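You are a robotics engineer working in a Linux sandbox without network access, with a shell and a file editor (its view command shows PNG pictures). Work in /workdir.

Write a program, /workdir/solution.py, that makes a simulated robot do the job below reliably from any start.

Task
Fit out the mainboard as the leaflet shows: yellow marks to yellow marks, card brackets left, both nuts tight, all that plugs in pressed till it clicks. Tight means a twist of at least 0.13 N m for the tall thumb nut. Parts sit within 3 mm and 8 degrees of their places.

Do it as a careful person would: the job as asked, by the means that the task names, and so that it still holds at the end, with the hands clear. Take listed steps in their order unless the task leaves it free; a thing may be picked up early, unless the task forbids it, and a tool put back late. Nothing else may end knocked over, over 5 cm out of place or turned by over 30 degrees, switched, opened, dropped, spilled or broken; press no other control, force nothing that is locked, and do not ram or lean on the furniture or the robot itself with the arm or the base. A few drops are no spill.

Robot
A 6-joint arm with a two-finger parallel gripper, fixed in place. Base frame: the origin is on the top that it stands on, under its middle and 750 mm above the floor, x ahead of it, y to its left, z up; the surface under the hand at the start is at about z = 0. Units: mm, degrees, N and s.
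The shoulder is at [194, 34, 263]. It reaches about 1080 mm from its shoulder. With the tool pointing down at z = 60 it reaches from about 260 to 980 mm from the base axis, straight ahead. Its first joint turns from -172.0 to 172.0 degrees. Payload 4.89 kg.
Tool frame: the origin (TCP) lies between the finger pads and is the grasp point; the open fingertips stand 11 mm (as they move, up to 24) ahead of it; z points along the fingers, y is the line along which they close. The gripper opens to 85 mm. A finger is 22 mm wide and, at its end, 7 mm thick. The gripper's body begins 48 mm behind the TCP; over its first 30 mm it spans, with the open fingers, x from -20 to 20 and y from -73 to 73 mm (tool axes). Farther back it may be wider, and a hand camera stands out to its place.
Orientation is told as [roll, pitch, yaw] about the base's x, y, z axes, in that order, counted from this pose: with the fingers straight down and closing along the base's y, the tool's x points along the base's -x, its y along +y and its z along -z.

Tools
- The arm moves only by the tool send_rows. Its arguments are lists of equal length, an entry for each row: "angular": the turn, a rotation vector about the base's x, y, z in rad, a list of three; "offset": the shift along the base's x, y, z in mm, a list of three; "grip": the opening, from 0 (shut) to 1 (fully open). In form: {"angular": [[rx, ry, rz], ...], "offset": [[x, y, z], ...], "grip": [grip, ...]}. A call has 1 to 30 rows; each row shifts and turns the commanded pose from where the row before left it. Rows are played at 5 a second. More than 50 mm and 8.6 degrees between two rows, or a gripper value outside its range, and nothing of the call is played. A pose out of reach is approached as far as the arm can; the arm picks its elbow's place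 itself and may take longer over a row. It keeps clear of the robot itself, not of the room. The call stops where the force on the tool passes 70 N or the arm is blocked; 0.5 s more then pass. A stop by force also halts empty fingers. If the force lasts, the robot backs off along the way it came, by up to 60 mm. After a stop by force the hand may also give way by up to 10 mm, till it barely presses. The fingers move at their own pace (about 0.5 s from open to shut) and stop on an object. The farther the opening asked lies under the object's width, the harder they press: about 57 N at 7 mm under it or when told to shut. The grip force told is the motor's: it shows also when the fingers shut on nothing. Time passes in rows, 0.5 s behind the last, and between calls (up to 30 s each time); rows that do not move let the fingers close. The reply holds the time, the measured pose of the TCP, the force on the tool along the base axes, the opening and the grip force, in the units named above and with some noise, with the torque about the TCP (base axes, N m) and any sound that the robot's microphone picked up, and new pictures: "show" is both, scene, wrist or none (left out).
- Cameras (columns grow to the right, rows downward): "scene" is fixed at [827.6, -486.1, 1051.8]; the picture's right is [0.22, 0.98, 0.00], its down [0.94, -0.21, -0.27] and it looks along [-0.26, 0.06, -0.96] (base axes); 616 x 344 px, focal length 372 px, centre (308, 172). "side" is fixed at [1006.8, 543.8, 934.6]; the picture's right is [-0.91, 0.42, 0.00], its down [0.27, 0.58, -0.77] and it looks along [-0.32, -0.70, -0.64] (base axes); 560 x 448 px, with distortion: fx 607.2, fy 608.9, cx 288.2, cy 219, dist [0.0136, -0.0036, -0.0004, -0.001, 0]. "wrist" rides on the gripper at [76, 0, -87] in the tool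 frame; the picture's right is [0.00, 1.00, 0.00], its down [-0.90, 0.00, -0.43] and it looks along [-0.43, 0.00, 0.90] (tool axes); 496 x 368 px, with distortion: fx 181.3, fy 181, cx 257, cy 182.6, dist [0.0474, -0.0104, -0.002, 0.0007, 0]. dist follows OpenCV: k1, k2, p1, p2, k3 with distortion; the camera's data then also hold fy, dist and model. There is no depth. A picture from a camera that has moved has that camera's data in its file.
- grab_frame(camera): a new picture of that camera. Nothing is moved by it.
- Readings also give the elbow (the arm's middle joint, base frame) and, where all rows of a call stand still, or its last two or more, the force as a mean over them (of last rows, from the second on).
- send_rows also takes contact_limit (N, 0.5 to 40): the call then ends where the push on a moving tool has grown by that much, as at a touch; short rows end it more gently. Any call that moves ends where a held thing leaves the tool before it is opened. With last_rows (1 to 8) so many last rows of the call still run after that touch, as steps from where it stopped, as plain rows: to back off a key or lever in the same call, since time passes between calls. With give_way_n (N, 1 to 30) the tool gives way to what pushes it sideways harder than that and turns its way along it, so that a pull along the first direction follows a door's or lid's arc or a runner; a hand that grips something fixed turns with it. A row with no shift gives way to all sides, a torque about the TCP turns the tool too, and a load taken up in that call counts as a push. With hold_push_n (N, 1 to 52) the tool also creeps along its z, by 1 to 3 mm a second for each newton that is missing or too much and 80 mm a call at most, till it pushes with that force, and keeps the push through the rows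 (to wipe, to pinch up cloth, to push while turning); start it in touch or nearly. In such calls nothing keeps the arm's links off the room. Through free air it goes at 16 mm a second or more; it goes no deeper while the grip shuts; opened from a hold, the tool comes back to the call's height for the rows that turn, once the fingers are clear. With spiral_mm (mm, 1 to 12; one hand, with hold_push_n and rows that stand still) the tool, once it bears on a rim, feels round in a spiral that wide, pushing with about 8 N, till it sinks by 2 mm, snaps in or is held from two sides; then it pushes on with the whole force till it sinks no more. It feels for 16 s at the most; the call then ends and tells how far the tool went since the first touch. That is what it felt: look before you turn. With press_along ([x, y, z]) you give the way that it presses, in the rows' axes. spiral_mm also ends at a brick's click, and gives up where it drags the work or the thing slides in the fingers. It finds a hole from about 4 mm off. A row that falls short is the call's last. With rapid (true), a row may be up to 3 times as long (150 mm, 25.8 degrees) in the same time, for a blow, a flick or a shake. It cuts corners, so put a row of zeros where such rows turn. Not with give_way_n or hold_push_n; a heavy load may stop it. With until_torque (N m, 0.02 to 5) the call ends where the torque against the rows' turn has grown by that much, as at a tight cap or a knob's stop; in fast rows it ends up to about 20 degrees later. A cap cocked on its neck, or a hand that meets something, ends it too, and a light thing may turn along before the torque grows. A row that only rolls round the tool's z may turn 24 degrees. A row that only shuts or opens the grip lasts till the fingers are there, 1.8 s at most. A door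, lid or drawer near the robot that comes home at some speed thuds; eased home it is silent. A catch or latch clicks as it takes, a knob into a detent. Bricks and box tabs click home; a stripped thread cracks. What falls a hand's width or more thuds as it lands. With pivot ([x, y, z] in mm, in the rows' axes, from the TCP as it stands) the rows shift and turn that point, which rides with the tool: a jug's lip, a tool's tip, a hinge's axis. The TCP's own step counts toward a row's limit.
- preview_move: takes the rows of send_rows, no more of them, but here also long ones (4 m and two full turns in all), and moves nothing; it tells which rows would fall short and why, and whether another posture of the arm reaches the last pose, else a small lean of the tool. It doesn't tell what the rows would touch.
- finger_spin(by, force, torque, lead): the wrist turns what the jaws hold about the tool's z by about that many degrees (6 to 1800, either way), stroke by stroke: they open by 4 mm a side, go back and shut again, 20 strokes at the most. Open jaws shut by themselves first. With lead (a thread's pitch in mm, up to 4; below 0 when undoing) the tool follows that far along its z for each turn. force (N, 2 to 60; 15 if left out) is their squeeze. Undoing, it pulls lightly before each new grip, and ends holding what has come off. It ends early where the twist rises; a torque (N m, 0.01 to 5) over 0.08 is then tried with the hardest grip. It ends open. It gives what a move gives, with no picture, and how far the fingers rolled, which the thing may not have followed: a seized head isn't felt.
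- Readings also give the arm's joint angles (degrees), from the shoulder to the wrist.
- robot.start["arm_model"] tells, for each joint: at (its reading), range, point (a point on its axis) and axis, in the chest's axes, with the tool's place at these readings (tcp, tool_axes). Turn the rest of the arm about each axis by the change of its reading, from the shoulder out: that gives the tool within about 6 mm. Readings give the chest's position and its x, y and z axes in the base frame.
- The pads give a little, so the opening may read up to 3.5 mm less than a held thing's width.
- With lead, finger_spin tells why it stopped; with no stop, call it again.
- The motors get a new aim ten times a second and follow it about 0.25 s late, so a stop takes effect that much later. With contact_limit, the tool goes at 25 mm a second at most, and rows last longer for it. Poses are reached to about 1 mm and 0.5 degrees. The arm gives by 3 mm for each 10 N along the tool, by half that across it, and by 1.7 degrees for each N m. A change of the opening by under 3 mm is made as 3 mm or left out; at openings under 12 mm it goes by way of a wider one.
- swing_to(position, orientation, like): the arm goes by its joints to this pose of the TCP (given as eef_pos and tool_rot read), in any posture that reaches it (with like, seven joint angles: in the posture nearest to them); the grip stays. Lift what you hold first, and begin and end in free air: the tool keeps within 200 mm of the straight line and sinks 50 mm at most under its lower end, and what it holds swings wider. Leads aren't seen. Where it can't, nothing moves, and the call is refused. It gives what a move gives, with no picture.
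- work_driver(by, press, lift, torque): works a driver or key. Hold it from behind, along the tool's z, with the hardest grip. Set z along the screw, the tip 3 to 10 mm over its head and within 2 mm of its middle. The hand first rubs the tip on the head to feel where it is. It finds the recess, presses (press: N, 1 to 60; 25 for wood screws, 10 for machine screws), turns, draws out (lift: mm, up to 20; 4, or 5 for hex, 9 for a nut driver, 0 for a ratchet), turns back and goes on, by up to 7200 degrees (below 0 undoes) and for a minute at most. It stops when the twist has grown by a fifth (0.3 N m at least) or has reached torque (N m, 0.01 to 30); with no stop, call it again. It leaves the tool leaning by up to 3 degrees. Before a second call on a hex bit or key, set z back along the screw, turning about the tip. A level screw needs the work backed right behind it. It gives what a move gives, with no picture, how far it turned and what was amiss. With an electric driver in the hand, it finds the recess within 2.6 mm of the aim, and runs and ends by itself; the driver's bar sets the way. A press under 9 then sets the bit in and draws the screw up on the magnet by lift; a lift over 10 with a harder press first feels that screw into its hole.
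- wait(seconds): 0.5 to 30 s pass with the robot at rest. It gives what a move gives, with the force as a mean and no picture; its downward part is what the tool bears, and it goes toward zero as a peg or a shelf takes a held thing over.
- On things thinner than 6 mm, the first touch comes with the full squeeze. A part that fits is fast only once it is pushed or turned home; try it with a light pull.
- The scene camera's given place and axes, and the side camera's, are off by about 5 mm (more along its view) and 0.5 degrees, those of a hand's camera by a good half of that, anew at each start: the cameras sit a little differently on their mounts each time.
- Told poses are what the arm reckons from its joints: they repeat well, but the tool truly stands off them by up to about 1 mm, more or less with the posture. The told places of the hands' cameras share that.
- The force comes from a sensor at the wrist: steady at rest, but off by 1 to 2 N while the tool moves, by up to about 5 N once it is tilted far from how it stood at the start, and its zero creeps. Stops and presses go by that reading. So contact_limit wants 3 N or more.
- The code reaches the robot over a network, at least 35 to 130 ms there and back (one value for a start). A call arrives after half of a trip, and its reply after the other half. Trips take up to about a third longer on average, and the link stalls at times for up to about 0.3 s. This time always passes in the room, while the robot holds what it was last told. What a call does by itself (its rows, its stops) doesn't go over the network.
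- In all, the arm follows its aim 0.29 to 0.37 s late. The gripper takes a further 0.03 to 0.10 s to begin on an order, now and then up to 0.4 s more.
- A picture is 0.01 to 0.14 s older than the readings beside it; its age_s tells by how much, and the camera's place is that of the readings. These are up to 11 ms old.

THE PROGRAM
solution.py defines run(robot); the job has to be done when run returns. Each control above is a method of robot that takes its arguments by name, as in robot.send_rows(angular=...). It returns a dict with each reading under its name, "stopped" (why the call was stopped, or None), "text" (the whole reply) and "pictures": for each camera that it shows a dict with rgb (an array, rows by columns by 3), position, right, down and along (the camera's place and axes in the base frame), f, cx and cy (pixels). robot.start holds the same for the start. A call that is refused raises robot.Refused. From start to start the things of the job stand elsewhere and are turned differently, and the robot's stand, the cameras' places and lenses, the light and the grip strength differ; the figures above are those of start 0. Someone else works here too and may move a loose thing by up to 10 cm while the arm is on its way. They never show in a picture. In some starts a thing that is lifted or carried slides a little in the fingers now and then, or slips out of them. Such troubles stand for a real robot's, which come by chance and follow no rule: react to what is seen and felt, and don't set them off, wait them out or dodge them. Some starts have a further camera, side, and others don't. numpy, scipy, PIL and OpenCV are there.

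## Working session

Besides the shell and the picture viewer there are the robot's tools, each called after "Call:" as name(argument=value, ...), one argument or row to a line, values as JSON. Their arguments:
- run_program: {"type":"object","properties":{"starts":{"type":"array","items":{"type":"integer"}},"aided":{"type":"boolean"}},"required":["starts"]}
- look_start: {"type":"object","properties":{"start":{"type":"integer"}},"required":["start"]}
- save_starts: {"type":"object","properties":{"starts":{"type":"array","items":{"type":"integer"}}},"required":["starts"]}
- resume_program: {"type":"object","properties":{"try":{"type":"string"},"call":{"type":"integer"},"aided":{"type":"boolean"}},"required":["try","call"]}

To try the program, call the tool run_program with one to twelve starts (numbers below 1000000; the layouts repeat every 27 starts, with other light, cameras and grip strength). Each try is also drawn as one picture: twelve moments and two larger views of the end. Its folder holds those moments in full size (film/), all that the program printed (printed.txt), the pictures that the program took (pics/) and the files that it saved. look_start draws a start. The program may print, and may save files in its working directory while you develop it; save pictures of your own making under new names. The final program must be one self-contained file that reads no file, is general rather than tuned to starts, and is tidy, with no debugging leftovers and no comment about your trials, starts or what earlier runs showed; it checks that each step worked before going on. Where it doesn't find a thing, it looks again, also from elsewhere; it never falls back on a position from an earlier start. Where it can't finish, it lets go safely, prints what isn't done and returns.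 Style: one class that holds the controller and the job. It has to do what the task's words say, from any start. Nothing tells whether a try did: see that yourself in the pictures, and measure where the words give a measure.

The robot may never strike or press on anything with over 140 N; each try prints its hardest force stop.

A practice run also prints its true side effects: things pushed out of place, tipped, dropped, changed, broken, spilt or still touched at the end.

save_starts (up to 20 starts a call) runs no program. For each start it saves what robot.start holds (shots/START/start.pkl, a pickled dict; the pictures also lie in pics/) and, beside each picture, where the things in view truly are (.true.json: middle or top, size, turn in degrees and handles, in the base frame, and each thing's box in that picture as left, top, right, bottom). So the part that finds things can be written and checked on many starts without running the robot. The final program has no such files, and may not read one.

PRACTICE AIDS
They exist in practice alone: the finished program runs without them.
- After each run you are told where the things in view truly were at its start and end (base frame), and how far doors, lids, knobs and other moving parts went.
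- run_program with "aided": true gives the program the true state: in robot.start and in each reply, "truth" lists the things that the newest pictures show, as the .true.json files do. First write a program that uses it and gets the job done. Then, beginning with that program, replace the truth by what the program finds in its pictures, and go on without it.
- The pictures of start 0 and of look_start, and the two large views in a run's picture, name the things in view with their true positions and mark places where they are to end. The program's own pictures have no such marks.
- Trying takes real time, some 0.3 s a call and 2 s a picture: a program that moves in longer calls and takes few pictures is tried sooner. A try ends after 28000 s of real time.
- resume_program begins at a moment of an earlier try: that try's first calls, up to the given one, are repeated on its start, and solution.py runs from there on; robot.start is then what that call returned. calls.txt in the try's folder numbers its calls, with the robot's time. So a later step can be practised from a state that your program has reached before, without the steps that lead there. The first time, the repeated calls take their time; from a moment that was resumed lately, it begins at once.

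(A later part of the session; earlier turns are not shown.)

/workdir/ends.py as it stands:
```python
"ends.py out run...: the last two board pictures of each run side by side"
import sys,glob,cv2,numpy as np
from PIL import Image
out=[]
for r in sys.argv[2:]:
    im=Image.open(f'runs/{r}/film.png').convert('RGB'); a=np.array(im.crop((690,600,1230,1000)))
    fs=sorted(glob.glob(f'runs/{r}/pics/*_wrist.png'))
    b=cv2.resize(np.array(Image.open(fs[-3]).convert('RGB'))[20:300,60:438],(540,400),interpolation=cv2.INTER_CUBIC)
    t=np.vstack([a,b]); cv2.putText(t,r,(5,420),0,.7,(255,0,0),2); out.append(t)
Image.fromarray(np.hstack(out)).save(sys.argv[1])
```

```bash
cd /workdir && sed -n 1,700p src/g_handling.py
```

```text
    # ------------------------------------------------------------ planning

    def room_around(self, tool, grip, part):
        """The clearance of the fingers beside a part, both open and shut."""
        return min(self.room_for(tool, opening, part, reach=6) for opening in (grip.width, grip.opening))

    def grips(self, part, pose, purpose, finger_gap=FINGER_GAP):
        """Ways to take a part that lies at a pose, to mount, stand or lay it."""
        kind, up = part.kind, pose[2, :3]
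        gap, least_area = kind.gap, 25 if purpose == "mount" and not kind.proud else 3.5
        for grip in pinches(kind, up, purpose):
            if purpose == "lay" and kind.bladed and not self.is_halfway(part, grip.top):
                continue
            grip.opening = min(grip.width + 2 * finger_gap, FULL_OPENING)
            for rise in (0.1, 0.4, 1, 2, 3, None):
                tool = pose @ grip.pose
                grip.room = self.room_around(tool, grip, part)
                if rise is None or not -12 < grip.room < gap:
                    break
                grip.pose = backed_off(grip.pose, up, gap - grip.room + rise)
            area = len(pad_contact(part.model, grip.pose, grip.width)) / 4 if grip.room >= gap else 0
            if (area > least_area and posture(self.base, shift(z=HOVER) @ tool).spare > 8
                    and parting(part.model, hand(round(grip.opening)), grip.pose) > 1.5):
                swing = abs(posture(self.base, tool).roll - posture(self.base, self.tool).roll)
                grip.merit += min(grip.room, 4) + 1.5 * np.log(min(area, 100)) - 30 / area - swing / 400
                yield grip

    def fumbled(self, part, grip):
        """How often a grip like this one has failed on the part since it was last moved."""
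        return sum(abs(grip.width - other.width) < 2 and abs(grip.pose[:3, 1] @ other.pose[:3, 1]) > 0.97
                   for other in part.fumbles)

    def is_halfway(self, part, top):
        """Whether a part that stands with one of its axes upward can go from there into a seat."""
        key = tuple(np.round(top))
        if key not in self.halfway:
            self.halfway[key] = bool(self.plan_mounting(part, [
                Record(**vars(grip), opening=grip.width + 2 * FINGER_GAP)
                for grip in pinches(part.kind, top, "mount")]))
        return self.halfway[key]

    def tips_room(self, part, pose, grips, finger_gap):
        """The clearance of the fingertips alone, for many grips at once."""
        tips = [carry(grip.pose, [(x, side * (grip.width / 2 + y), fingertip(grip.width)) for side in PAIR
                                  for x in (-11, 0, 11) for y in (0, finger_gap + 7)]) for grip in grips]
        return self.gaps(carry(pose, np.reshape(tips, (-1, 3))), part, 4).reshape(-1, 12).min(1)

    def rough_grips(self, part, finger_gap):
        """Ways to lift a part out of where it lies, the best first."""
        found = list(clamps(part.kind, part.pose[2, :3]))
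        for grip in found:
            grip.merit -= 1.8 * self.fumbled(part, grip)
        found.sort(key=lambda grip: -grip.merit)
        for grip in compress(found, self.tips_room(part, part.pose, found, finger_gap) > 0.4):
            grip.opening = min(grip.width + 2 * finger_gap, FULL_OPENING)
            tool = part.pose @ grip.pose
            grip.room = self.room_around(tool, grip, part)
            if grip.room > 0.4 and self.way_out(tool, grip.opening).room > 0.4:
                grip.merit += min(grip.room, 3) / 2
                yield grip

    def best_plan(self, part, grips, goals, then=()):
        """The best pair of a grip and one of the goals, as poses of the part, that go with it.

        then: purposes for one of which the part can be taken again from there.
        """
        best, outlooks = None, {}

        def leads_on(pose):
            key = tuple(np.round(np.r_[carry(pose, part.model.middle) / 5, 4 * pose[:3, 2],
                                       4 * pose[:3, 0] * bool(part.kind.ways)]))
            if key not in outlooks and len(outlooks) < 24:
                outlooks[key] = any(self.can_take(part, pose, purpose) for purpose in then)
            return outlooks.get(key)

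        for grip in sorted(grips, key=lambda grip: -grip.merit):
            for goal in goals(grip):
                if best and best.merit >= grip.merit + goal.merit - 0.05:
                    break
                tool = goal.pose @ grip.pose
                arm = posture(self.base, shift(z=HOVER) @ tool)
                if arm.spare < 8 or abs(arm.roll) > goal.roll:
                    continue
                room = self.room_around(tool, grip, part)
                merit = grip.merit + goal.merit + min(room - goal.room, 0)
                if room > 0.4 and (best is None or merit > best.merit) and (not then or leads_on(goal.pose)):
                    best = Record(grip=grip, goal=goal, merit=merit)
        return best

    def can_take(self, part, pose, purpose):
        grips = self.grips(part, pose, purpose)
        return any(self.plan_mounting(part, [grip]) if purpose == "mount" else True for grip in grips)

    def free_seats(self, kind):
        taken = [part.seat for part in self.parts if part.kind is kind and part.seat is not None]
        return [seat for seat in kind.seats if all(length((seat - other)[:3, 3]) > 5 for other in taken)]

    def plan_mounting(self, part, grips):
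        """A plan to put the part into a free seat, the first one if that can be."""
        kind = part.kind
        goals = [Record(pose=shift(z=kind.proud) @ self.board.pose @ seat @ spin, seat=seat @ spin,
                        merit=-4 * number, room=4, roll=100 if kind is NUT else 160)
                 for number, seat in enumerate(self.free_seats(kind)) for spin in spins(kind)]
        return self.best_plan(part, grips, lambda grip: goals)

    def free_spots(self, part):
        """The best few places on the mat to put a part down, each with its merit."""
        grid = np.stack(np.meshgrid(np.arange(-450, 451, 5), np.arange(-230, 151, 5), [0]), -1)[:, :, 0]
        grid = carry(self.mat, grid)
        low, high = (5 * ndimage.distance_transform_edt(np.pad(self.gaps(
            grid.reshape(-1, 3) + z * UP, part, 12).reshape(grid.shape[:2]) > 8.5, 1))[1:-1, 1:-1]
                     for z in (9, 32))
        merits = (np.minimum(high, 110) / 35 + np.minimum(low, 60) / 40 - length(grid - centre(part)) / 250
                  - np.maximum(length((grid - self.base)[..., :2]) - EASY_REACH, 0) / 50)
        merits[low < min(part.model.half.min() + 12, 30)] = -np.inf
        spots = []
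        while len(spots) < 8 and np.isfinite(merits.max()):
            index = np.unravel_index(merits.argmax(), merits.shape)
            spots.append((merits[index], grid[index]))
            merits[length(grid - grid[index]) < 35] = -np.inf
        return spots

    def room_to_fall(self, part, pose):
        """The share of the ground that is free mat, where a thin part may topple to."""
        across = pose[:3, np.argmin(part.model.half)]
        if not (part.kind.bladed or part.kind.proud) or abs(across[2]) > 0.9:
            return 1.0
        way = unit(across * (1, 1, 0))
        foot = carry(pose, part.model.middle) * (1, 1, 0) + UP * (self.mat[2, 3] + 10)
        points = foot + np.outer(np.linspace(-2, 2, 13) * part.model.radius, way)
        on_mat = distance(MAT.solids, carry(inverse(self.mat), points)) < 10.1
        return float(np.mean(on_mat & (self.gaps(points, part, 12) > 9)))

    def plan_setting_down(self, part, grips, then=()):
        """A plan to leave the part on a free spot of the mat."""
        model, spots = part.model, self.free_spots(part)

        def goals(grip):
            level = np.eye(4)
            level[:3, :3] = Rotation.align_vectors([UP], [grip.top])[0].as_matrix()
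            level = level @ shift(*-model.middle)
            lowest = min(carry(level, model.corners)[:, 2].min(),
                         carry(level @ grip.pose, finger_corners(grip.width))[:, 2].min() - 1)
            poses = [(merit, place(*spot - lowest * UP, yaw) @ level)
                     for merit, spot in spots for yaw in range(0, 360, 30)]
            ranked = sorted(((merit + 4 * self.room_to_fall(part, pose), pose) for merit, pose in poses),
                            key=lambda entry: -entry[0])
            return (Record(pose=pose, seat=None, merit=merit, room=1, roll=160) for merit, pose in ranked
                    if self.gaps(carry(pose, model.skin) + 6 * UP, part, 8).min() > 5.5)

        return self.best_plan(part, sorted(grips, key=lambda grip: -grip.merit)[:12], goals, then)

    def plan_for(self, part):
        """The next move for a part: into its seat if it can be, else a step toward that, if any."""
        steps = ([("lay", "mount")] if part.kind.bladed
                 else [("stand", "mount"), ("lay",) if part.kind.proud else ("lay", "stand")])
        self.halfway = {}
        for purpose, *then in [("mount",)] + steps:
            for finger_gap in (FINGER_GAP, LEAST_GAP):
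                grips = [grip for grip in self.grips(part, part.pose, purpose, finger_gap)
                         if self.fumbled(part, grip) < 3
                         and self.way_out(part.pose @ grip.pose, grip.opening).room > 0.3]
                if plan := (self.plan_mounting(part, grips) if purpose == "mount"
                            else self.plan_setting_down(part, grips, then)):
                    return plan
        for finger_gap in (FINGER_GAP, LEAST_GAP):
            grips = [grip for grip in islice(self.rough_grips(part, finger_gap), 12) if grip.merit > 0]
            for then in (["mount"] + [step[0] for step in steps], ()):
                if plan := self.plan_setting_down(part, grips, then):
                    return plan
        return None

    def plan_shove(self, part):
        """Where the shut fingers start and how far they go, to push a hemmed-in part into the open."""
        points = carry(part.pose, part.kind.dense)
        grips = sorted(clamps(part.kind, part.pose[2, :3]), key=lambda grip: -grip.merit)[::8]
        merits, pushes = np.array([grip.merit for grip in grips]), []
        snag = min(self.gaps(points + UP, part, 2).min(), 0) - 0.8
        for yaw in heading(part.pose[:3, np.argmax(part.model.half)]) + np.arange(0, 360, 30):
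            way, best = turn("z", yaw)[:3, 0], Record(merit=-9.0, yaw=yaw, far=10)
            for far in range(10, 51, 10):
                moved = shift(*way * far) @ part.pose
                if self.gaps(points + UP + way * far, part, 2).min() < snag:
                    break
                free = self.tips_room(part, moved, grips, FINGER_GAP) > 0.8
                merit = np.log(np.exp(merits[free]).sum() + 0.01) - far / 100
                inland = -distance(MAT.solids, carry(inverse(self.mat) @ moved, part.model.middle) * (1, 1, 0))
                if merit > best.merit and inland > -30:
                    best = Record(merit=merit, yaw=yaw, far=far)
            pushes.append(best)
        plans = []
        for push in sorted(pushes, key=lambda push: -push.merit):
            step = turn("z", push.yaw)[:3, 0] * (push.far + 6)
            for tool in pushers(points, push.yaw):
                if (self.room_for(tool, 0, reach=3) > 0.8 and self.way_out(tool, 0).room > 0.8
                        and all(self.room_for(shift(*step * share) @ tool, 0, part, reach=3) > 0.4
                                for share in (0.25, 0.5, 0.75))):
                    plans.append(Record(tool=tool, step=step))
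                    break
            if len(plans) > part.shoves:
                break
        return plans[int(part.shoves) % len(plans)] if plans else None

    # ------------------------------------------------------------ handling

    def pick(self, part, grip):
        """Takes a part, after a last look at it from between the fingers."""
        self.opening = min(grip.opening + 22, FULL_OPENING)
        approach = inverse(part.pose) @ self.way_out(part.pose @ grip.pose, grip.opening).end
        part.last_seen = expected = part.pose
        fit = search([self.look_from(expected @ approach)], part.model, [expected], lattice(2, 0.5),
                     [1, 1, 0.3, 0.5, 0.5, 1.5], self.others(part))
        if fit.merit > SURE - 0.05:
            part.pose = keep_roll(part, fit.pose, bool(part.kind.play))
        elif self.inspect(part, expected, known=True) and is_at(part.kind, part.pose, expected, 1.5, 5):
            part.pose, self.opening = expected, grip.opening
            self.travel(expected @ approach)
        else:
            raise Setback("it is not where it was")
        part.pressed = False
        above, tool = part.pose @ approach, part.pose @ grip.pose
        feeling = 1.5 if part.kind.gap < 0 and grip.room < 0.7 and not grip.rough else 0.0
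        self.opening = grip.opening
        part.fumbles.append(Record(**vars(grip)))
        self.follow([above] * 3 + self.line(above, shift(z=-feeling) @ tool, 4.5), contact_limit=6)
        if length(self.tool[:3, 3] - tool[:3, 3]) > 2.2 + feeling:
            self.glide(above)
            self.inspect(part, part.pose)
            raise Setback("the fingers met something")
        self.set_opening((min(grip.width, 2 * part.model.half.min()) if grip.rough else grip.width) - SQUEEZE)
        if grip.rough and self.width > self.opening + 2:
            grip.width = self.width
        self.held, part.grip = part, grip
        miss, closing = difference(grip.pose, inverse(part.pose) @ self.tool), grip.pose[:3, 1]
        miss = np.r_[miss[:3] - closing * (miss[:3] @ closing), closing * (miss[3:] @ closing)]
        part.in_hand = inverse(nudged(grip.pose, miss))
        part.pivot = UP * (fingertip(grip.width) - 3) if grip.rough else pad_contact(
            part.model, grip.pose, grip.width).mean(0) * (1, 0, 1)
        if not self.holds(part):
            part.duds.append(centre(part))
            raise Setback("the grip has the wrong width")
        self.move(self.line(self.aim, shift(z=HOVER) @ self.aim, 12))
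        part.fumbles = []

    def holds(self, part):
        return self.width > 0.8 and -3.5 < self.width - part.grip.width < 2.5

    def release(self):
        """Opens the fingers and draws them clear."""
        part = self.held
        part.pose = part.last_seen = self.tool @ part.in_hand
        self.set_opening(part.grip.opening + max(self.width - part.grip.width, 0))
        self.held = None
        self.move(self.line(self.aim, self.way_out(self.aim, self.opening).end, 10))

    def set_down(self, part, pose):
        rough = part.grip.rough
        self.look_in_hand(shift(z=20 + 10 * rough) @ pose @ inverse(part.in_hand), 1.0 + rough)
        self.move(self.line(self.aim, shift(z=8 + 10 * rough) @ pose @ inverse(part.in_hand), 10))
        for _ in range(2):
            self.lower(45, 3.5)
            if self.miss(part, pose)[2] < 3:
                break
        self.release()
        ground = centre(part) * (1, 1, 0) + UP * self.mat[2, 3]
        if not self.inspect(part, resting_on(part.model, part.pose, ground), known=not rough):
            raise Setback("it did not stay where it was put")

    def shove(self, part):
        plan, before = self.plan_shove(part), centre(part)
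        if not plan:
            self.distrust(part)
            raise Setback("there is no way to get at it")
        part.shoves, part.pressed, part.fumbles = part.shoves + 0.5, False, []
        self.opening = 0.0
        self.travel(self.way_out(plan.tool, 0).end)
        if not self.glide(plan.tool, 4.5, contact_limit=5)["stopped"]:
            start = self.tool
            self.glide(shift(*plan.step) @ self.aim, 4.5, contact_limit=12)
            part.pose = shift(*(self.tool - start)[:3, 3] - 5 * unit(plan.step)) @ part.pose
            self.glide(shift(*-3 * unit(plan.step)) @ self.aim)
        self.glide(self.way_out(self.aim, 0).end, 10)
        part.last_seen = part.pose
        if (merit := self.inspect(part, part.pose)) and length(centre(part) - before) < 3:
            part.shoves += 0.5
            if merit < SURE + 0.3:
                self.distrust(part)

    def distrust(self, part):
        """Has a part looked for anew, as what was taken for it may be something else."""
        part.duds.append(centre(part))
        part.pose = None

    def miss(self, part, goal):
        """How far the held part stands off a pose."""
        return (self.tool @ part.in_hand - goal)[:3, 3]

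    def line_up(self, part, goal):
        """Brings the held part to a pose, anew while it stands off it to the side."""
        tool = goal @ inverse(part.in_hand)
        self.move(self.line(self.aim, tool, 10))
        for _ in range(3):
            if length(self.miss(part, goal)[:2]) > 0.35:
                self.move([shift(2, 2, 1) @ tool, tool])

    def insert(self, part, seat):
        """Lowers the held part into a seat by sight and feel, till it is safe to let go of it."""
        kind = part.kind
        for attempt, veer in enumerate((0, 0, 2, -2, 0)):
            above = shift(z=kind.mouth + 13) @ self.board.pose @ seat @ inverse(part.in_hand)
            slack = 1.0 if lean(above) < 150 else 0.6 if attempt else 0.3
            goal = self.board_in(self.look_in_hand(above, slack)) @ seat
            self.tare = self.force
            self.line_up(part, shift(z=kind.mouth + 3) @ goal @ turn("z", veer * kind.play))
            inside = self.feel_in(part, goal, 3 + min(attempt, 2))
            if kind.clicks and not kind.proud and -4 < self.miss(part, goal)[2] < kind.mouth + 5:
                inside = self.press_in(part, goal, inside, kind.stiff or attempt == 4)
            if self.clicked:
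                return
            if not self.holds(part):
                raise Setback("it left the fingers")
            if inside:
                return
            rise = kind.mouth + 13 - self.miss(part, goal)[2]
            self.move(self.line(self.aim, shift(z=max(rise, 5)) @ self.aim, 10))
        raise Setback("it would not go in")

    def feel_in(self, part, goal, spiral):
        """Goes down till the part bears, feels round where it bears on a rim, and tells if it is in."""
        kind = part.kind
        for _ in range(3):
            self.lower(self.miss(part, goal)[2] + 6, 4)
            height = self.miss(part, goal)[2]
            if (kind.inside - 3 * kind.clicks < height < kind.mouth + 5
                    and not kind.proud and not self.clicked):
                self.push(9, spiral_mm=spiral)
            if not kind.inside < self.miss(part, goal)[2] < height - 1 or kind.clicks:
                break
        return -4 < self.miss(part, goal)[2] < kind.inside

    def press_in(self, part, goal, inside, hard):
        """Pushes the held part home, and tells whether it may be let go though it has not clicked.

        The fan can run along the heat sink, and clicks only near the middle. A plug whose turn is in
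        doubt is tried at several.
        """
        start, along = self.tool, goal[:3, 1]
        tries = [start]
        if part.kind is FAN and inside:
            tries = [shift(*along * (run - self.miss(part, goal) @ along)) @ start for run in (0, 1.5, -1.5)]
        elif part.kind.play:
            tries += [nudged(start, np.r_[np.zeros(5), share * part.kind.play], (start @ part.in_hand)[:3, 3])
                      for share in (0.5, -0.5, 1, -1)]
        for tool in tries:
            if not self.clicked and tool is not start:
                self.glide(tool)
            if not self.clicked:
                self.push(28, 6)
        inside = hard and not self.clicked and (inside or self.is_caught())
        if inside and part.kind.stiff:
            self.push(42, 6)
        return inside

    def is_caught(self):
        """Whether the held part is stopped both ways along the closing line, as it is in a slot."""
        start, stops = self.aim, []
        for side in PAIR:
            aside = start @ shift(y=3 * side)
            stops.append(self.glide(aside, 1.0, contact_limit=3.5)["stopped"])
            self.glide(start)
        return all(stops)

    def tighten(self, part, goal):
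        """Runs a nut down till the torque rises, and tells how far it was turned."""
        turned = 0.0
        for _ in range(7):
            reading = self.note(self.robot.finger_spin(by=1800, force=15, torque=NUT_TORQUE,
                                                       lead=THREAD_PITCH))
            self.aim, self.opening = self.tool, self.width
            turned += abs(reading.get("fingers rolled", 0))
            if "torque" in str(reading["stopped"]):
                return turned
            if self.width < part.grip.width - 4:
                break
            spin = turn("z", heading((inverse(goal) @ self.tool @ part.in_hand)[:3, 0]))
            self.glide(shift(z=2) @ goal @ spin @ inverse(part.in_hand))
        raise Setback("it did not get tight")

    def press_home(self, part):
        """Presses on the middle of a part with the fingers shut, and tells how high it still stands.

        A flat part that lies on the rim of its seat is slid round under them till it drops in.
        """
        kind = part.kind
        top = max(solid.middle[2] + solid.half[2] for solid in part.model.solids
                  if (np.abs(solid.middle) < solid.half)[:2].all())
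        along = np.argmax(part.model.half[:2])

        def merit(tool):
            swing = abs(posture(self.base, tool).roll - posture(self.base, self.tool).roll)
            crosswise = kind.bladed * abs(tool[:3, 1] @ part.pose[:3, along])
            return min(self.room_for(tool, 0, part), 2) + crosswise - swing / 400

        def height():
            return self.tool[2, 3] - tool[2, 3]

        tool = max((part.pose @ shift(z=top + fingertip(0)) @ aimed(yaw) for yaw in range(0, 360, 90)),
                   key=merit)
        self.opening = 0.0
        self.travel(shift(z=kind.mouth + 13) @ tool)
        self.tare = self.force
        for attempt, force in enumerate((30, 50, 61) if kind.stiff else (30, 30, 42)):
            if not self.lower(height() + 4, 4) or (not kind.clicks and height() < LEVEL_WITHIN):
                break
            if kind.proud and height() > LEVEL_WITHIN and (attempt or not kind.clicks):
                self.push(9, spiral_mm=2 + attempt)
            if kind.clicks and not self.clicked:
                self.push(force, 7)
            if self.clicked:
                break
        left = height()
        self.move(self.line(self.aim, shift(z=HOVER) @ self.aim))
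        return left

    def mount_part(self, part, seat):
        self.insert(part, seat)
        turned = self.tighten(part, self.board.pose @ seat) if part.kind is NUT else 0
        self.release()
        self.make_sure(part, seat, turned)

    def make_sure(self, part, seat, turned=0.0):
        """Presses a part that has been let go of into its seat if need be, and checks that it is home."""
        kind = part.kind
        part.pose, height = self.board.pose @ seat, 0.0
        if not self.clicked and (kind.clicks or kind.proud):
            height = self.press_home(part)
        if kind.clicks:
            home = self.clicked
        else:
            home = turned > 1000 or abs(height) < 1.5 * LEVEL_WITHIN and self.sits(part, seat)
        if not home:
            self.inspect(part, self.board.pose @ seat, known=True)
            raise Setback("it is not home")
        part.seat, part.pose = seat, self.board.pose @ seat

    def let_go(self):
        """After a setback: puts down whatever is still in the fingers, and gets the hand clear."""
        part = self.held
        if part and self.holds(part):
            self.glide(self.lifted(self.aim, self.aim[2, 3] + 20), 10)
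            part.pose = self.tool @ part.in_hand
            top = UP if lean(part.pose) < 30 else part.pose[2, :3]
            grip = Record(**vars(part.grip) | dict(pose=inverse(part.in_hand), top=top))
            with suppress(*self.troubles):
                if plan := self.plan_setting_down(part, [grip]):
                    self.set_down(part, plan.goal.pose)
        if self.held:
            if self.holds(part):
                with suppress(Setback):
                    self.lower(200, 4)
            self.set_opening(max(part.grip.opening, self.width + 2 * LEAST_GAP))
            self.held, part.pose, part.last_seen = None, None, self.tool @ part.in_hand
        self.glide(self.lifted(self.aim, max(self.aim[2, 3], self.mat[2, 3] + 130)), 20)

    # ------------------------------------------------------------ the job

    def advance(self, part):
        """Takes a part one move nearer to its seat."""
        if not self.board_pictures:
            self.picture_board()
        if part.pose is None:
            self.find_again(part)
        kind, self.clicked = part.kind, False
        if kind.proud and not part.pressed and is_at(kind, part.pose, self.board.pose @ kind.seats[0], 5, 15):
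            part.pressed = True
            return self.make_sure(part, kind.seats[0])
        if not (plan := self.plan_for(part)):
            return self.shove(part)
        self.pick(part, plan.grip)
        if plan.goal.seat is None:
            return self.set_down(part, plan.goal.pose)
        return self.mount_part(part, plan.goal.seat)

    def install(self, part):
        """Mounts a part, starting over from where it lies after each setback."""
        trouble, self.board_pictures = "it never came to lie right", []
        for _ in range(ATTEMPTS):
            try:
                self.advance(part)
            except self.troubles as setback:
                trouble = setback
                print(f"Setback with the {part.kind.name}: {setback}.")
                self.let_go()
            if part.seat is not None:
                return
            if part.searches == len(SURVEY_OFFSETS):
                break
        raise Setback(f"the {part.kind.name} could not be fitted: {trouble}")

    def work(self):
        try:
            try:
                self.get_bearings()
            except self.troubles as setback:
                print(f"Looking round once more, as {setback}.")
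                self.get_bearings()
            for part in self.parts:
                self.install(part)
                print(f"The {part.kind.name} is fitted.")
        except self.troubles as setback:
            left = [part.kind.name for part in self.parts if part.seat is None]
            print(f"Stopped, as {setback}. Not fitted: {', '.join(left) or 'any of the parts'}.")
        self.glide(self.lifted(self.aim, max(self.aim[2, 3], 260)))


def run(robot):
    MainboardJob(robot).work()
```

Call:
run_program(
  starts=[220,223,224,225,226,240,241,242],
  aided=false,
)

```text
start 220: the program ran to its end; ended at 1545 s after 467 calls; force stops 0; side effects: none; picture: runs/024_start220/film.png
truly, at the start (base frame, mm): mainboard middle [596.0, -350.0, 28.0], turned 90.0 degrees; processor middle [711.0, -679.0, 26.0], turned -180.0 degrees; socket frame middle [711.0, -620.0, 27.0], turned 90.0 degrees; heat sink middle [781.0, -440.0, 22.0], turned -180.0 degrees; spacer middle [825.0, -210.0, 13.0], turned -163.0 degrees; spacer middle [639.0, -179.0, 13.0], turned 168.0 degrees; memory stick middle [551.0, -107.0, 32.0], turned 90.0 degrees; memory stick middle [551.0, -69.0, 32.0], turned 90.0 degrees; memory stick middle [551.0, -31.0, 32.0], turned 90.0 degrees; memory stick middle [551.0, 7.0, 32.0], turned 90.0 degrees; graphics card middle [496.0, -651.0, 52.0], turned 90.0 degrees; sound card middle [552.0, -663.0, 52.0], turned 90.0 degrees; network card middle [607.0, -683.0, 52.0], turned 90.0 degrees; beeper middle [727.0, 75.0, 13.0], turned 141.0 degrees; power switch middle [539.0, 125.0, 8.0], turned 48.0 degrees; boot stick middle [686.0, -35.0, 36.0], turned 90.0 degrees
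truly, at the end (base frame, mm): mainboard middle [596.0, -350.0, 28.0], turned 90.0 degrees; processor middle [540.0, -350.0, 28.0], turned 90.0 degrees; socket frame middle [540.0, -350.0, 26.0], turned 90.0 degrees; heat sink middle [540.0, -350.0, 46.0], turned 90.0 degrees; spacer middle [488.0, -349.0, 29.0], turned -13.0 degrees; spacer middle [592.0, -350.0, 29.0], turned 51.0 degrees; memory stick middle [548.0, -407.0, 41.0], turned 90.0 degrees; memory stick middle [548.0, -433.0, 41.0], turned 90.0 degrees; memory stick middle [548.0, -291.0, 41.0], turned 90.0 degrees; memory stick middle [548.0, -266.0, 41.0], turned 90.0 degrees; graphics card middle [642.0, -393.0, 61.0], turned 90.0 degrees; sound card middle [681.0, -406.0, 61.0], turned 89.0 degrees; network card middle [709.0, -426.0, 61.0], turned 90.0 degrees; beeper middle [700.0, -278.0, 33.0], turned -91.0 degrees; power switch middle [700.0, -245.0, 34.0], turned -90.0 degrees; boot stick middle [654.0, -243.0, 45.0], turned 90.0 degrees
The processor is fitted.
Setback with the spacer: stopped in row 9: the held thing left the tool; the commanded pose is now the measured one.
The spacer is fitted.
The spacer is fitted.
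The socket frame is fitted.
The heat sink is fitted.
The thumb nut is fitted.
The thumb nut is fitted.
The fan is fitted.
The memory stick is fitted.
The memory stick is fitted.
The memory stick is fitted.
The memory stick is fitted.
The coin cell is fitted.
The chipset cooler is fitted.
The boot stick is fitted.
The power switch is fitted.
The beeper is fitted.
The graphics card is fitted.
The sound card is fitted.
The network card is fitted.

start 223: the program ran to its end; ended at 1885 s after 506 calls; force stops 0; side effects: none; picture: runs/024_start223/film.png
truly, at the start (base frame, mm): mainboard middle [596.0, -350.0, 28.0], turned 90.0 degrees; processor middle [711.0, -679.0, 26.0], turned -180.0 degrees; socket frame middle [711.0, -620.0, 27.0], turned 90.0 degrees; heat sink middle [781.0, -440.0, 22.0], turned -180.0 degrees; spacer middle [743.0, -162.0, 13.0], turned -150.0 degrees; spacer middle [505.0, -152.0, 13.0], turned 122.0 degrees; memory stick middle [551.0, -107.0, 32.0], turned 90.0 degrees; memory stick middle [551.0, -69.0, 32.0], turned 90.0 degrees; memory stick middle [551.0, -31.0, 32.0], turned 90.0 degrees; memory stick middle [551.0, 7.0, 32.0], turned 90.0 degrees; graphics card middle [496.0, -651.0, 52.0], turned 90.0 degrees; sound card middle [552.0, -663.0, 52.0], turned 90.0 degrees; network card middle [607.0, -683.0, 52.0], turned 90.0 degrees; beeper middle [733.0, -127.0, 13.0], turned -125.0 degrees; power switch middle [603.0, 116.0, 8.0], turned 178.0 degrees; boot stick middle [686.0, -35.0, 36.0], turned 90.0 degrees
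truly, at the end (base frame, mm): mainboard middle [596.0, -350.0, 28.0], turned 90.0 degrees; processor middle [540.0, -350.0, 28.0], turned 90.0 degrees; socket frame middle [541.0, -350.0, 26.0], turned 90.0 degrees; heat sink middle [541.0, -350.0, 46.0], turned 90.0 degrees; spacer middle [488.0, -351.0, 29.0], turned 29.0 degrees; spacer middle [593.0, -350.0, 29.0], turned 93.0 degrees; memory stick middle [548.0, -408.0, 41.0], turned 90.0 degrees; memory stick middle [548.0, -434.0, 41.0], turned 90.0 degrees; memory stick middle [548.0, -292.0, 41.0], turned 90.0 degrees; memory stick middle [548.0, -266.0, 41.0], turned 90.0 degrees; graphics card middle [642.0, -394.0, 61.0], turned 90.0 degrees; sound card middle [681.0, -406.0, 61.0], turned 90.0 degrees; network card middle [709.0, -426.0, 61.0], turned 90.0 degrees; beeper middle [700.0, -278.0, 33.0], turned 91.0 degrees; power switch middle [700.0, -246.0, 34.0], turned 90.0 degrees; boot stick middle [654.0, -244.0, 45.0], turned 90.0 degrees
The processor is fitted.
The spacer is fitted.
The spacer is fitted.
The socket frame is fitted.
The heat sink is fitted.
The thumb nut is fitted.
Setback with the thumb nut: stopped in row 15: the held thing left the tool; the commanded pose is now the measured one.
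The thumb nut is fitted.
The fan is fitted.
The memory stick is fitted.
The memory stick is fitted.
Setback with the memory stick: stopped in row 9: the held thing left the tool; the commanded pose is now the measured one.
Setback with the memory stick: the grip has the wrong width.
Setback with the memory stick: the grip has the wrong width.
The memory stick is fitted.
The memory stick is fitted.
The coin cell is fitted.
The chipset cooler is fitted.
The boot stick is fitted.
The power switch is fitted.
The beeper is fitted.
The graphics card is fitted.
The sound card is fitted.
The network card is fitted.

start 224: the program ran to its end; ended at 1390 s after 403 calls; force stops 0; side effects: none; picture: runs/024_start224/film.png
truly, at the start (base frame, mm): mainboard middle [546.0, -400.0, 28.0], turned 90.0 degrees; processor middle [661.0, -729.0, 26.0], turned 180.0 degrees; socket frame middle [661.0, -670.0, 27.0], turned 90.0 degrees; heat sink middle [731.0, -490.0, 22.0], turned 180.0 degrees; spacer middle [552.0, -219.0, 13.0], turned 115.0 degrees; spacer middle [453.0, -219.0, 13.0], turned 60.0 degrees; memory stick middle [501.0, -157.0, 32.0], turned 90.0 degrees; memory stick middle [501.0, -119.0, 32.0], turned 90.0 degrees; memory stick middle [501.0, -81.0, 32.0], turned 90.0 degrees; memory stick middle [501.0, -43.0, 32.0], turned 90.0 degrees; graphics card middle [446.0, -701.0, 52.0], turned 90.0 degrees; sound card middle [502.0, -713.0, 52.0], turned 90.0 degrees; network card middle [557.0, -733.0, 52.0], turned 90.0 degrees; beeper middle [771.0, -161.0, 13.0], turned 168.0 degrees; power switch middle [486.0, 40.0, 13.0], turned -64.0 degrees; boot stick middle [636.0, -85.0, 36.0], turned 90.0 degrees
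truly, at the end (base frame, mm): mainboard middle [546.0, -400.0, 28.0], turned 90.0 degrees; processor middle [491.0, -401.0, 28.0], turned 90.0 degrees; socket frame middle [490.0, -401.0, 26.0], turned 90.0 degrees; heat sink middle [490.0, -401.0, 46.0], turned 90.0 degrees; spacer middle [542.0, -401.0, 29.0], turned -165.0 degrees; spacer middle [438.0, -400.0, 29.0], turned 2.0 degrees; memory stick middle [499.0, -458.0, 42.0], turned 90.0 degrees; memory stick middle [498.0, -484.0, 41.0], turned 90.0 degrees; memory stick middle [498.0, -342.0, 41.0], turned 90.0 degrees; memory stick middle [498.0, -316.0, 42.0], turned 90.0 degrees; graphics card middle [592.0, -444.0, 61.0], turned 90.0 degrees; sound card middle [631.0, -457.0, 61.0], turned 90.0 degrees; network card middle [659.0, -477.0, 61.0], turned 90.0 degrees; beeper middle [650.0, -329.0, 33.0], turned 87.0 degrees; power switch middle [650.0, -297.0, 34.0], turned 90.0 degrees; boot stick middle [604.0, -294.0, 45.0], turned 90.0 degrees
The processor is fitted.
The spacer is fitted.
The spacer is fitted.
The socket frame is fitted.
The heat sink is fitted.
The thumb nut is fitted.
The thumb nut is fitted.
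The fan is fitted.
The memory stick is fitted.
The memory stick is fitted.
The memory stick is fitted.
The memory stick is fitted.
The coin cell is fitted.
The chipset cooler is fitted.
The boot stick is fitted.
The power switch is fitted.
The beeper is fitted.
The graphics card is fitted.
The sound card is fitted.
The network card is fitted.

start 225: the program ran to its end; ended at 1486 s after 479 calls; force stops 0; side effects: none; picture: runs/024_start225/film.png
truly, at the start (base frame, mm): mainboard middle [546.0, -400.0, 28.0], turned 90.0 degrees; processor middle [661.0, -729.0, 26.0], turned -180.0 degrees; socket frame middle [661.0, -670.0, 27.0], turned 90.0 degrees; heat sink middle [731.0, -490.0, 22.0], turned -180.0 degrees; spacer middle [699.0, -237.0, 13.0], turned 14.0 degrees; spacer middle [698.0, -194.0, 13.0], turned 151.0 degrees; memory stick middle [501.0, -157.0, 32.0], turned 90.0 degrees; memory stick middle [501.0, -119.0, 32.0], turned 90.0 degrees; memory stick middle [501.0, -81.0, 32.0], turned 90.0 degrees; memory stick middle [501.0, -43.0, 32.0], turned 90.0 degrees; graphics card middle [446.0, -701.0, 52.0], turned 90.0 degrees; sound card middle [502.0, -713.0, 52.0], turned 90.0 degrees; network card middle [557.0, -733.0, 52.0], turned 90.0 degrees; beeper middle [727.0, -65.0, 13.0], turned 115.0 degrees; power switch middle [693.0, 35.0, 13.0], turned 73.0 degrees; boot stick middle [636.0, -85.0, 36.0], turned 90.0 degrees
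truly, at the end (base frame, mm): mainboard middle [546.0, -400.0, 28.0], turned 90.0 degrees; processor middle [490.0, -399.0, 28.0], turned 90.0 degrees; socket frame middle [490.0, -400.0, 26.0], turned 90.0 degrees; heat sink middle [490.0, -399.0, 46.0], turned 90.0 degrees; spacer middle [543.0, -399.0, 29.0], turned 127.0 degrees; spacer middle [438.0, -399.0, 29.0], turned -59.0 degrees; memory stick middle [498.0, -458.0, 41.0], turned 90.0 degrees; memory stick middle [498.0, -484.0, 41.0], turned 90.0 degrees; memory stick middle [499.0, -342.0, 42.0], turned 90.0 degrees; memory stick middle [499.0, -316.0, 42.0], turned 90.0 degrees; graphics card middle [592.0, -444.0, 61.0], turned 90.0 degrees; sound card middle [631.0, -456.0, 61.0], turned 91.0 degrees; network card middle [659.0, -476.0, 61.0], turned 90.0 degrees; beeper middle [650.0, -328.0, 33.0], turned -92.0 degrees; power switch middle [650.0, -296.0, 34.0], turned 91.0 degrees; boot stick middle [605.0, -294.0, 45.0], turned 90.0 degrees
Setback with the processor: stopped in row 1: the held thing left the tool; the commanded pose is now the measured one.
The processor is fitted.
The spacer is fitted.
The spacer is fitted.
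The socket frame is fitted.
The heat sink is fitted.
The thumb nut is fitted.
The thumb nut is fitted.
The fan is fitted.
The memory stick is fitted.
The memory stick is fitted.
The memory stick is fitted.
The memory stick is fitted.
The coin cell is fitted.
Setback with the chipset cooler: stopped in row 5: the held thing left the tool; the commanded pose is now the measured one.
Setback with the chipset cooler: it is not home.
Setback with the chipset cooler: the fingers met something.
The chipset cooler is fitted.
The boot stick is fitted.
The power switch is fitted.
The beeper is fitted.
The graphics card is fitted.
The sound card is fitted.
The network card is fitted.

start 226: the program ran to its end; ended at 2025 s after 575 calls; force stops 0; side effects: none; picture: runs/024_start226/film.png
truly, at the start (base frame, mm): mainboard middle [546.0, -400.0, 28.0], turned 90.0 degrees; processor middle [661.0, -729.0, 26.0], turned -180.0 degrees; socket frame middle [661.0, -670.0, 27.0], turned 90.0 degrees; heat sink middle [748.0, -473.0, 22.0], turned 2.0 degrees; spacer middle [756.0, -297.0, 13.0], turned -59.0 degrees; spacer middle [742.0, -210.0, 21.0], turned -166.0 degrees; memory stick middle [501.0, -157.0, 32.0], turned 90.0 degrees; memory stick middle [501.0, -119.0, 32.0], turned 90.0 degrees; memory stick middle [501.0, -81.0, 32.0], turned 90.0 degrees; memory stick middle [501.0, -43.0, 32.0], turned 90.0 degrees; graphics card middle [446.0, -701.0, 52.0], turned 90.0 degrees; sound card middle [502.0, -713.0, 52.0], turned 90.0 degrees; network card middle [557.0, -733.0, 52.0], turned 90.0 degrees; beeper middle [668.0, -111.0, 15.0], turned -9.0 degrees; power switch middle [453.0, 6.0, 13.0], turned 179.0 degrees; boot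 stick middle [636.0, -85.0, 36.0], turned 90.0 degrees
truly, at the end (base frame, mm): mainboard middle [547.0, -400.0, 28.0], turned 90.0 degrees; processor middle [490.0, -400.0, 28.0], turned 90.0 degrees; socket frame middle [491.0, -400.0, 26.0], turned 90.0 degrees; heat sink middle [491.0, -399.0, 46.0], turned 90.0 degrees; spacer middle [439.0, -400.0, 29.0], turned 55.0 degrees; spacer middle [543.0, -400.0, 29.0], turned -77.0 degrees; memory stick middle [499.0, -458.0, 41.0], turned 90.0 degrees; memory stick middle [499.0, -484.0, 41.0], turned 90.0 degrees; memory stick middle [499.0, -342.0, 42.0], turned 90.0 degrees; memory stick middle [499.0, -316.0, 41.0], turned 90.0 degrees; graphics card middle [593.0, -444.0, 61.0], turned 90.0 degrees; sound card middle [632.0, -457.0, 61.0], turned 90.0 degrees; network card middle [660.0, -477.0, 61.0], turned 90.0 degrees; beeper middle [651.0, -328.0, 33.0], turned 88.0 degrees; power switch middle [651.0, -296.0, 34.0], turned 90.0 degrees; boot stick middle [605.0, -294.0, 45.0], turned 90.0 degrees
The processor is fitted.
The spacer is fitted.
The spacer is fitted.
The socket frame is fitted.
The heat sink is fitted.
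Setback with the thumb nut: stopped in row 6: the held thing left the tool; the commanded pose is now the measured one.
The thumb nut is fitted.
The thumb nut is fitted.
The fan is fitted.
Setback with the memory stick: stopped in row 13: the held thing left the tool; the commanded pose is now the measured one.
Setback with the memory stick: it is not home.
The memory stick is fitted.
Setback with the memory stick: stopped in row 9: the held thing left the tool; the commanded pose is now the measured one.
The memory stick is fitted.
The memory stick is fitted.
The memory stick is fitted.
The coin cell is fitted.
The chipset cooler is fitted.
The boot stick is fitted.
The power switch is fitted.
The beeper is fitted.
The graphics card is fitted.
The sound card is fitted.
The network card is fitted.

start 240: the program ran to its end; ended at 1634 s after 513 calls; force stops 0; side effects: none; picture: runs/024_start240/film.png
truly, at the start (base frame, mm): mainboard middle [596.0, -350.0, 28.0], turned 90.0 degrees; processor middle [711.0, -679.0, 26.0], turned -180.0 degrees; socket frame middle [711.0, -620.0, 27.0], turned 90.0 degrees; heat sink middle [781.0, -440.0, 22.0], turned -180.0 degrees; spacer middle [569.0, -175.0, 13.0], turned 96.0 degrees; spacer middle [808.0, -144.0, 13.0], turned -100.0 degrees; memory stick middle [551.0, -107.0, 32.0], turned 90.0 degrees; memory stick middle [551.0, -69.0, 32.0], turned 90.0 degrees; memory stick middle [551.0, -31.0, 32.0], turned 90.0 degrees; memory stick middle [551.0, 7.0, 32.0], turned 90.0 degrees; graphics card middle [496.0, -651.0, 52.0], turned 90.0 degrees; sound card middle [552.0, -663.0, 52.0], turned 90.0 degrees; network card middle [607.0, -683.0, 52.0], turned 90.0 degrees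; beeper middle [782.0, 22.0, 14.0], turned 64.0 degrees; power switch middle [494.0, 87.0, 13.0], turned -41.0 degrees; boot stick middle [686.0, -35.0, 36.0], turned 90.0 degrees
truly, at the end (base frame, mm): mainboard middle [597.0, -357.0, 28.0], turned 90.0 degrees; processor middle [541.0, -356.0, 28.0], turned 90.0 degrees; socket frame middle [541.0, -357.0, 26.0], turned 90.0 degrees; heat sink middle [541.0, -357.0, 46.0], turned 90.0 degrees; spacer middle [593.0, -356.0, 29.0], turned 66.0 degrees; spacer middle [490.0, -356.0, 29.0], turned 79.0 degrees; memory stick middle [549.0, -415.0, 41.0], turned 90.0 degrees; memory stick middle [549.0, -441.0, 41.0], turned 90.0 degrees; memory stick middle [549.0, -299.0, 41.0], turned 90.0 degrees; memory stick middle [549.0, -273.0, 41.0], turned 90.0 degrees; graphics card middle [643.0, -400.0, 61.0], turned 90.0 degrees; sound card middle [682.0, -413.0, 61.0], turned 90.0 degrees; network card middle [710.0, -433.0, 61.0], turned 90.0 degrees; beeper middle [701.0, -285.0, 33.0], turned 91.0 degrees; power switch middle [701.0, -253.0, 34.0], turned -90.0 degrees; boot stick middle [655.0, -250.0, 45.0], turned 90.0 degrees
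The processor is fitted.
The spacer is fitted.
The spacer is fitted.
The socket frame is fitted.
The heat sink is fitted.
The thumb nut is fitted.
Setback with the thumb nut: it is not where it was.
Setback with the thumb nut: stopped in row 11: the held thing left the tool; the commanded pose is now the measured one.
The thumb nut is fitted.
The fan is fitted.
The memory stick is fitted.
The memory stick is fitted.
Setback with the memory stick: it is not home.
The memory stick is fitted.
The memory stick is fitted.
The coin cell is fitted.
The chipset cooler is fitted.
The boot stick is fitted.
The power switch is fitted.
The beeper is fitted.
The graphics card is fitted.
The sound card is fitted.
The network card is fitted.

start 241: the program ran to its end; ended at 1540 s after 460 calls; force stops 0; side effects: none; picture: runs/024_start241/film.png
truly, at the start (base frame, mm): mainboard middle [546.0, -400.0, 28.0], turned 90.0 degrees; processor middle [661.0, -729.0, 26.0], turned -180.0 degrees; socket frame middle [661.0, -670.0, 27.0], turned 90.0 degrees; heat sink middle [731.0, -490.0, 22.0], turned -180.0 degrees; spacer middle [580.0, -230.0, 13.0], turned -79.0 degrees; spacer middle [718.0, -234.0, 21.0], turned -27.0 degrees; memory stick middle [501.0, -157.0, 32.0], turned 90.0 degrees; memory stick middle [501.0, -119.0, 32.0], turned 90.0 degrees; memory stick middle [501.0, -81.0, 32.0], turned 90.0 degrees; memory stick middle [501.0, -43.0, 32.0], turned 90.0 degrees; graphics card middle [446.0, -701.0, 52.0], turned 90.0 degrees; sound card middle [502.0, -713.0, 52.0], turned 90.0 degrees; network card middle [557.0, -733.0, 52.0], turned 90.0 degrees; beeper middle [525.0, 78.0, 11.0], turned 106.0 degrees; power switch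 middle [604.0, -182.0, 14.0], turned 104.0 degrees; boot stick middle [636.0, -85.0, 36.0], turned 90.0 degrees
truly, at the end (base frame, mm): mainboard middle [547.0, -400.0, 28.0], turned 90.0 degrees; processor middle [490.0, -400.0, 28.0], turned 90.0 degrees; socket frame middle [491.0, -401.0, 26.0], turned 90.0 degrees; heat sink middle [490.0, -400.0, 46.0], turned 90.0 degrees; spacer middle [439.0, -400.0, 29.0], turned 70.0 degrees; spacer middle [542.0, -400.0, 29.0], turned 64.0 degrees; memory stick middle [499.0, -458.0, 41.0], turned 90.0 degrees; memory stick middle [499.0, -484.0, 41.0], turned 90.0 degrees; memory stick middle [498.0, -342.0, 41.0], turned 90.0 degrees; memory stick middle [498.0, -316.0, 41.0], turned 90.0 degrees; graphics card middle [593.0, -444.0, 61.0], turned 90.0 degrees; sound card middle [632.0, -456.0, 61.0], turned 90.0 degrees; network card middle [660.0, -476.0, 61.0], turned 90.0 degrees; beeper middle [650.0, -328.0, 33.0], turned 92.0 degrees; power switch middle [650.0, -296.0, 34.0], turned 90.0 degrees; boot stick middle [604.0, -294.0, 45.0], turned 90.0 degrees
The processor is fitted.
The spacer is fitted.
The spacer is fitted.
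The socket frame is fitted.
The heat sink is fitted.
The thumb nut is fitted.
The thumb nut is fitted.
The fan is fitted.
The memory stick is fitted.
The memory stick is fitted.
The memory stick is fitted.
The memory stick is fitted.
The coin cell is fitted.
The chipset cooler is fitted.
The boot stick is fitted.
The power switch is fitted.
The beeper is fitted.
The graphics card is fitted.
The sound card is fitted.
The network card is fitted.

start 242: the program ran to its end; ended at 1429 s after 426 calls; force stops 0; side effects: none; picture: runs/024_start242/film.png
truly, at the start (base frame, mm): mainboard middle [596.0, -350.0, 28.0], turned 90.0 degrees; processor middle [711.0, -679.0, 26.0], turned 180.0 degrees; socket frame middle [711.0, -620.0, 27.0], turned 90.0 degrees; heat sink middle [781.0, -440.0, 22.0], turned 180.0 degrees; spacer middle [806.0, -237.0, 13.0], turned 35.0 degrees; spacer middle [765.0, -239.0, 13.0], turned 38.0 degrees; memory stick middle [551.0, -107.0, 32.0], turned 90.0 degrees; memory stick middle [551.0, -69.0, 32.0], turned 90.0 degrees; memory stick middle [551.0, -31.0, 32.0], turned 90.0 degrees; memory stick middle [551.0, 7.0, 32.0], turned 90.0 degrees; graphics card middle [496.0, -651.0, 52.0], turned 90.0 degrees; sound card middle [552.0, -663.0, 52.0], turned 90.0 degrees; network card middle [607.0, -683.0, 52.0], turned 90.0 degrees; beeper middle [639.0, -67.0, 13.0], turned -3.0 degrees; power switch middle [776.0, -15.0, 13.0], turned 165.0 degrees; boot stick middle [686.0, -35.0, 36.0], turned 90.0 degrees
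truly, at the end (base frame, mm): mainboard middle [596.0, -350.0, 28.0], turned 90.0 degrees; processor middle [541.0, -350.0, 28.0], turned 90.0 degrees; socket frame middle [540.0, -350.0, 26.0], turned 90.0 degrees; heat sink middle [540.0, -350.0, 46.0], turned 90.0 degrees; spacer middle [489.0, -350.0, 29.0], turned -176.0 degrees; spacer middle [592.0, -350.0, 29.0], turned 8.0 degrees; memory stick middle [548.0, -408.0, 41.0], turned 90.0 degrees; memory stick middle [548.0, -434.0, 42.0], turned 90.0 degrees; memory stick middle [548.0, -292.0, 41.0], turned 90.0 degrees; memory stick middle [548.0, -266.0, 41.0], turned 90.0 degrees; graphics card middle [642.0, -394.0, 61.0], turned 90.0 degrees; sound card middle [681.0, -407.0, 61.0], turned 90.0 degrees; network card middle [709.0, -427.0, 61.0], turned 90.0 degrees; beeper middle [700.0, -278.0, 33.0], turned 86.0 degrees; power switch middle [701.0, -246.0, 34.0], turned 90.0 degrees; boot stick middle [654.0, -244.0, 45.0], turned 90.0 degrees
The processor is fitted.
The spacer is fitted.
The spacer is fitted.
The socket frame is fitted.
The heat sink is fitted.
The thumb nut is fitted.
The thumb nut is fitted.
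The fan is fitted.
The memory stick is fitted.
The memory stick is fitted.
The memory stick is fitted.
The memory stick is fitted.
The coin cell is fitted.
The chipset cooler is fitted.
The boot stick is fitted.
The power switch is fitted.
The beeper is fitted.
The graphics card is fitted.
The sound card is fitted.
The network card is fitted.
```

```bash
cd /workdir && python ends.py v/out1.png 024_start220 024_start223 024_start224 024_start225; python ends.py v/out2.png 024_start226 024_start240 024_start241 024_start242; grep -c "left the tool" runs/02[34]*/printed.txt
```

```text
runs/023_start218/printed.txt:2
runs/023_start235/printed.txt:0
runs/023_start237/printed.txt:0
runs/023_start239/printed.txt:0
runs/024_start220/printed.txt:1
runs/024_start223/printed.txt:2
runs/024_start224/printed.txt:0
runs/024_start225/printed.txt:2
runs/024_start226/printed.txt:3
runs/024_start240/printed.txt:1
runs/024_start241/printed.txt:0
runs/024_start242/printed.txt:0
```

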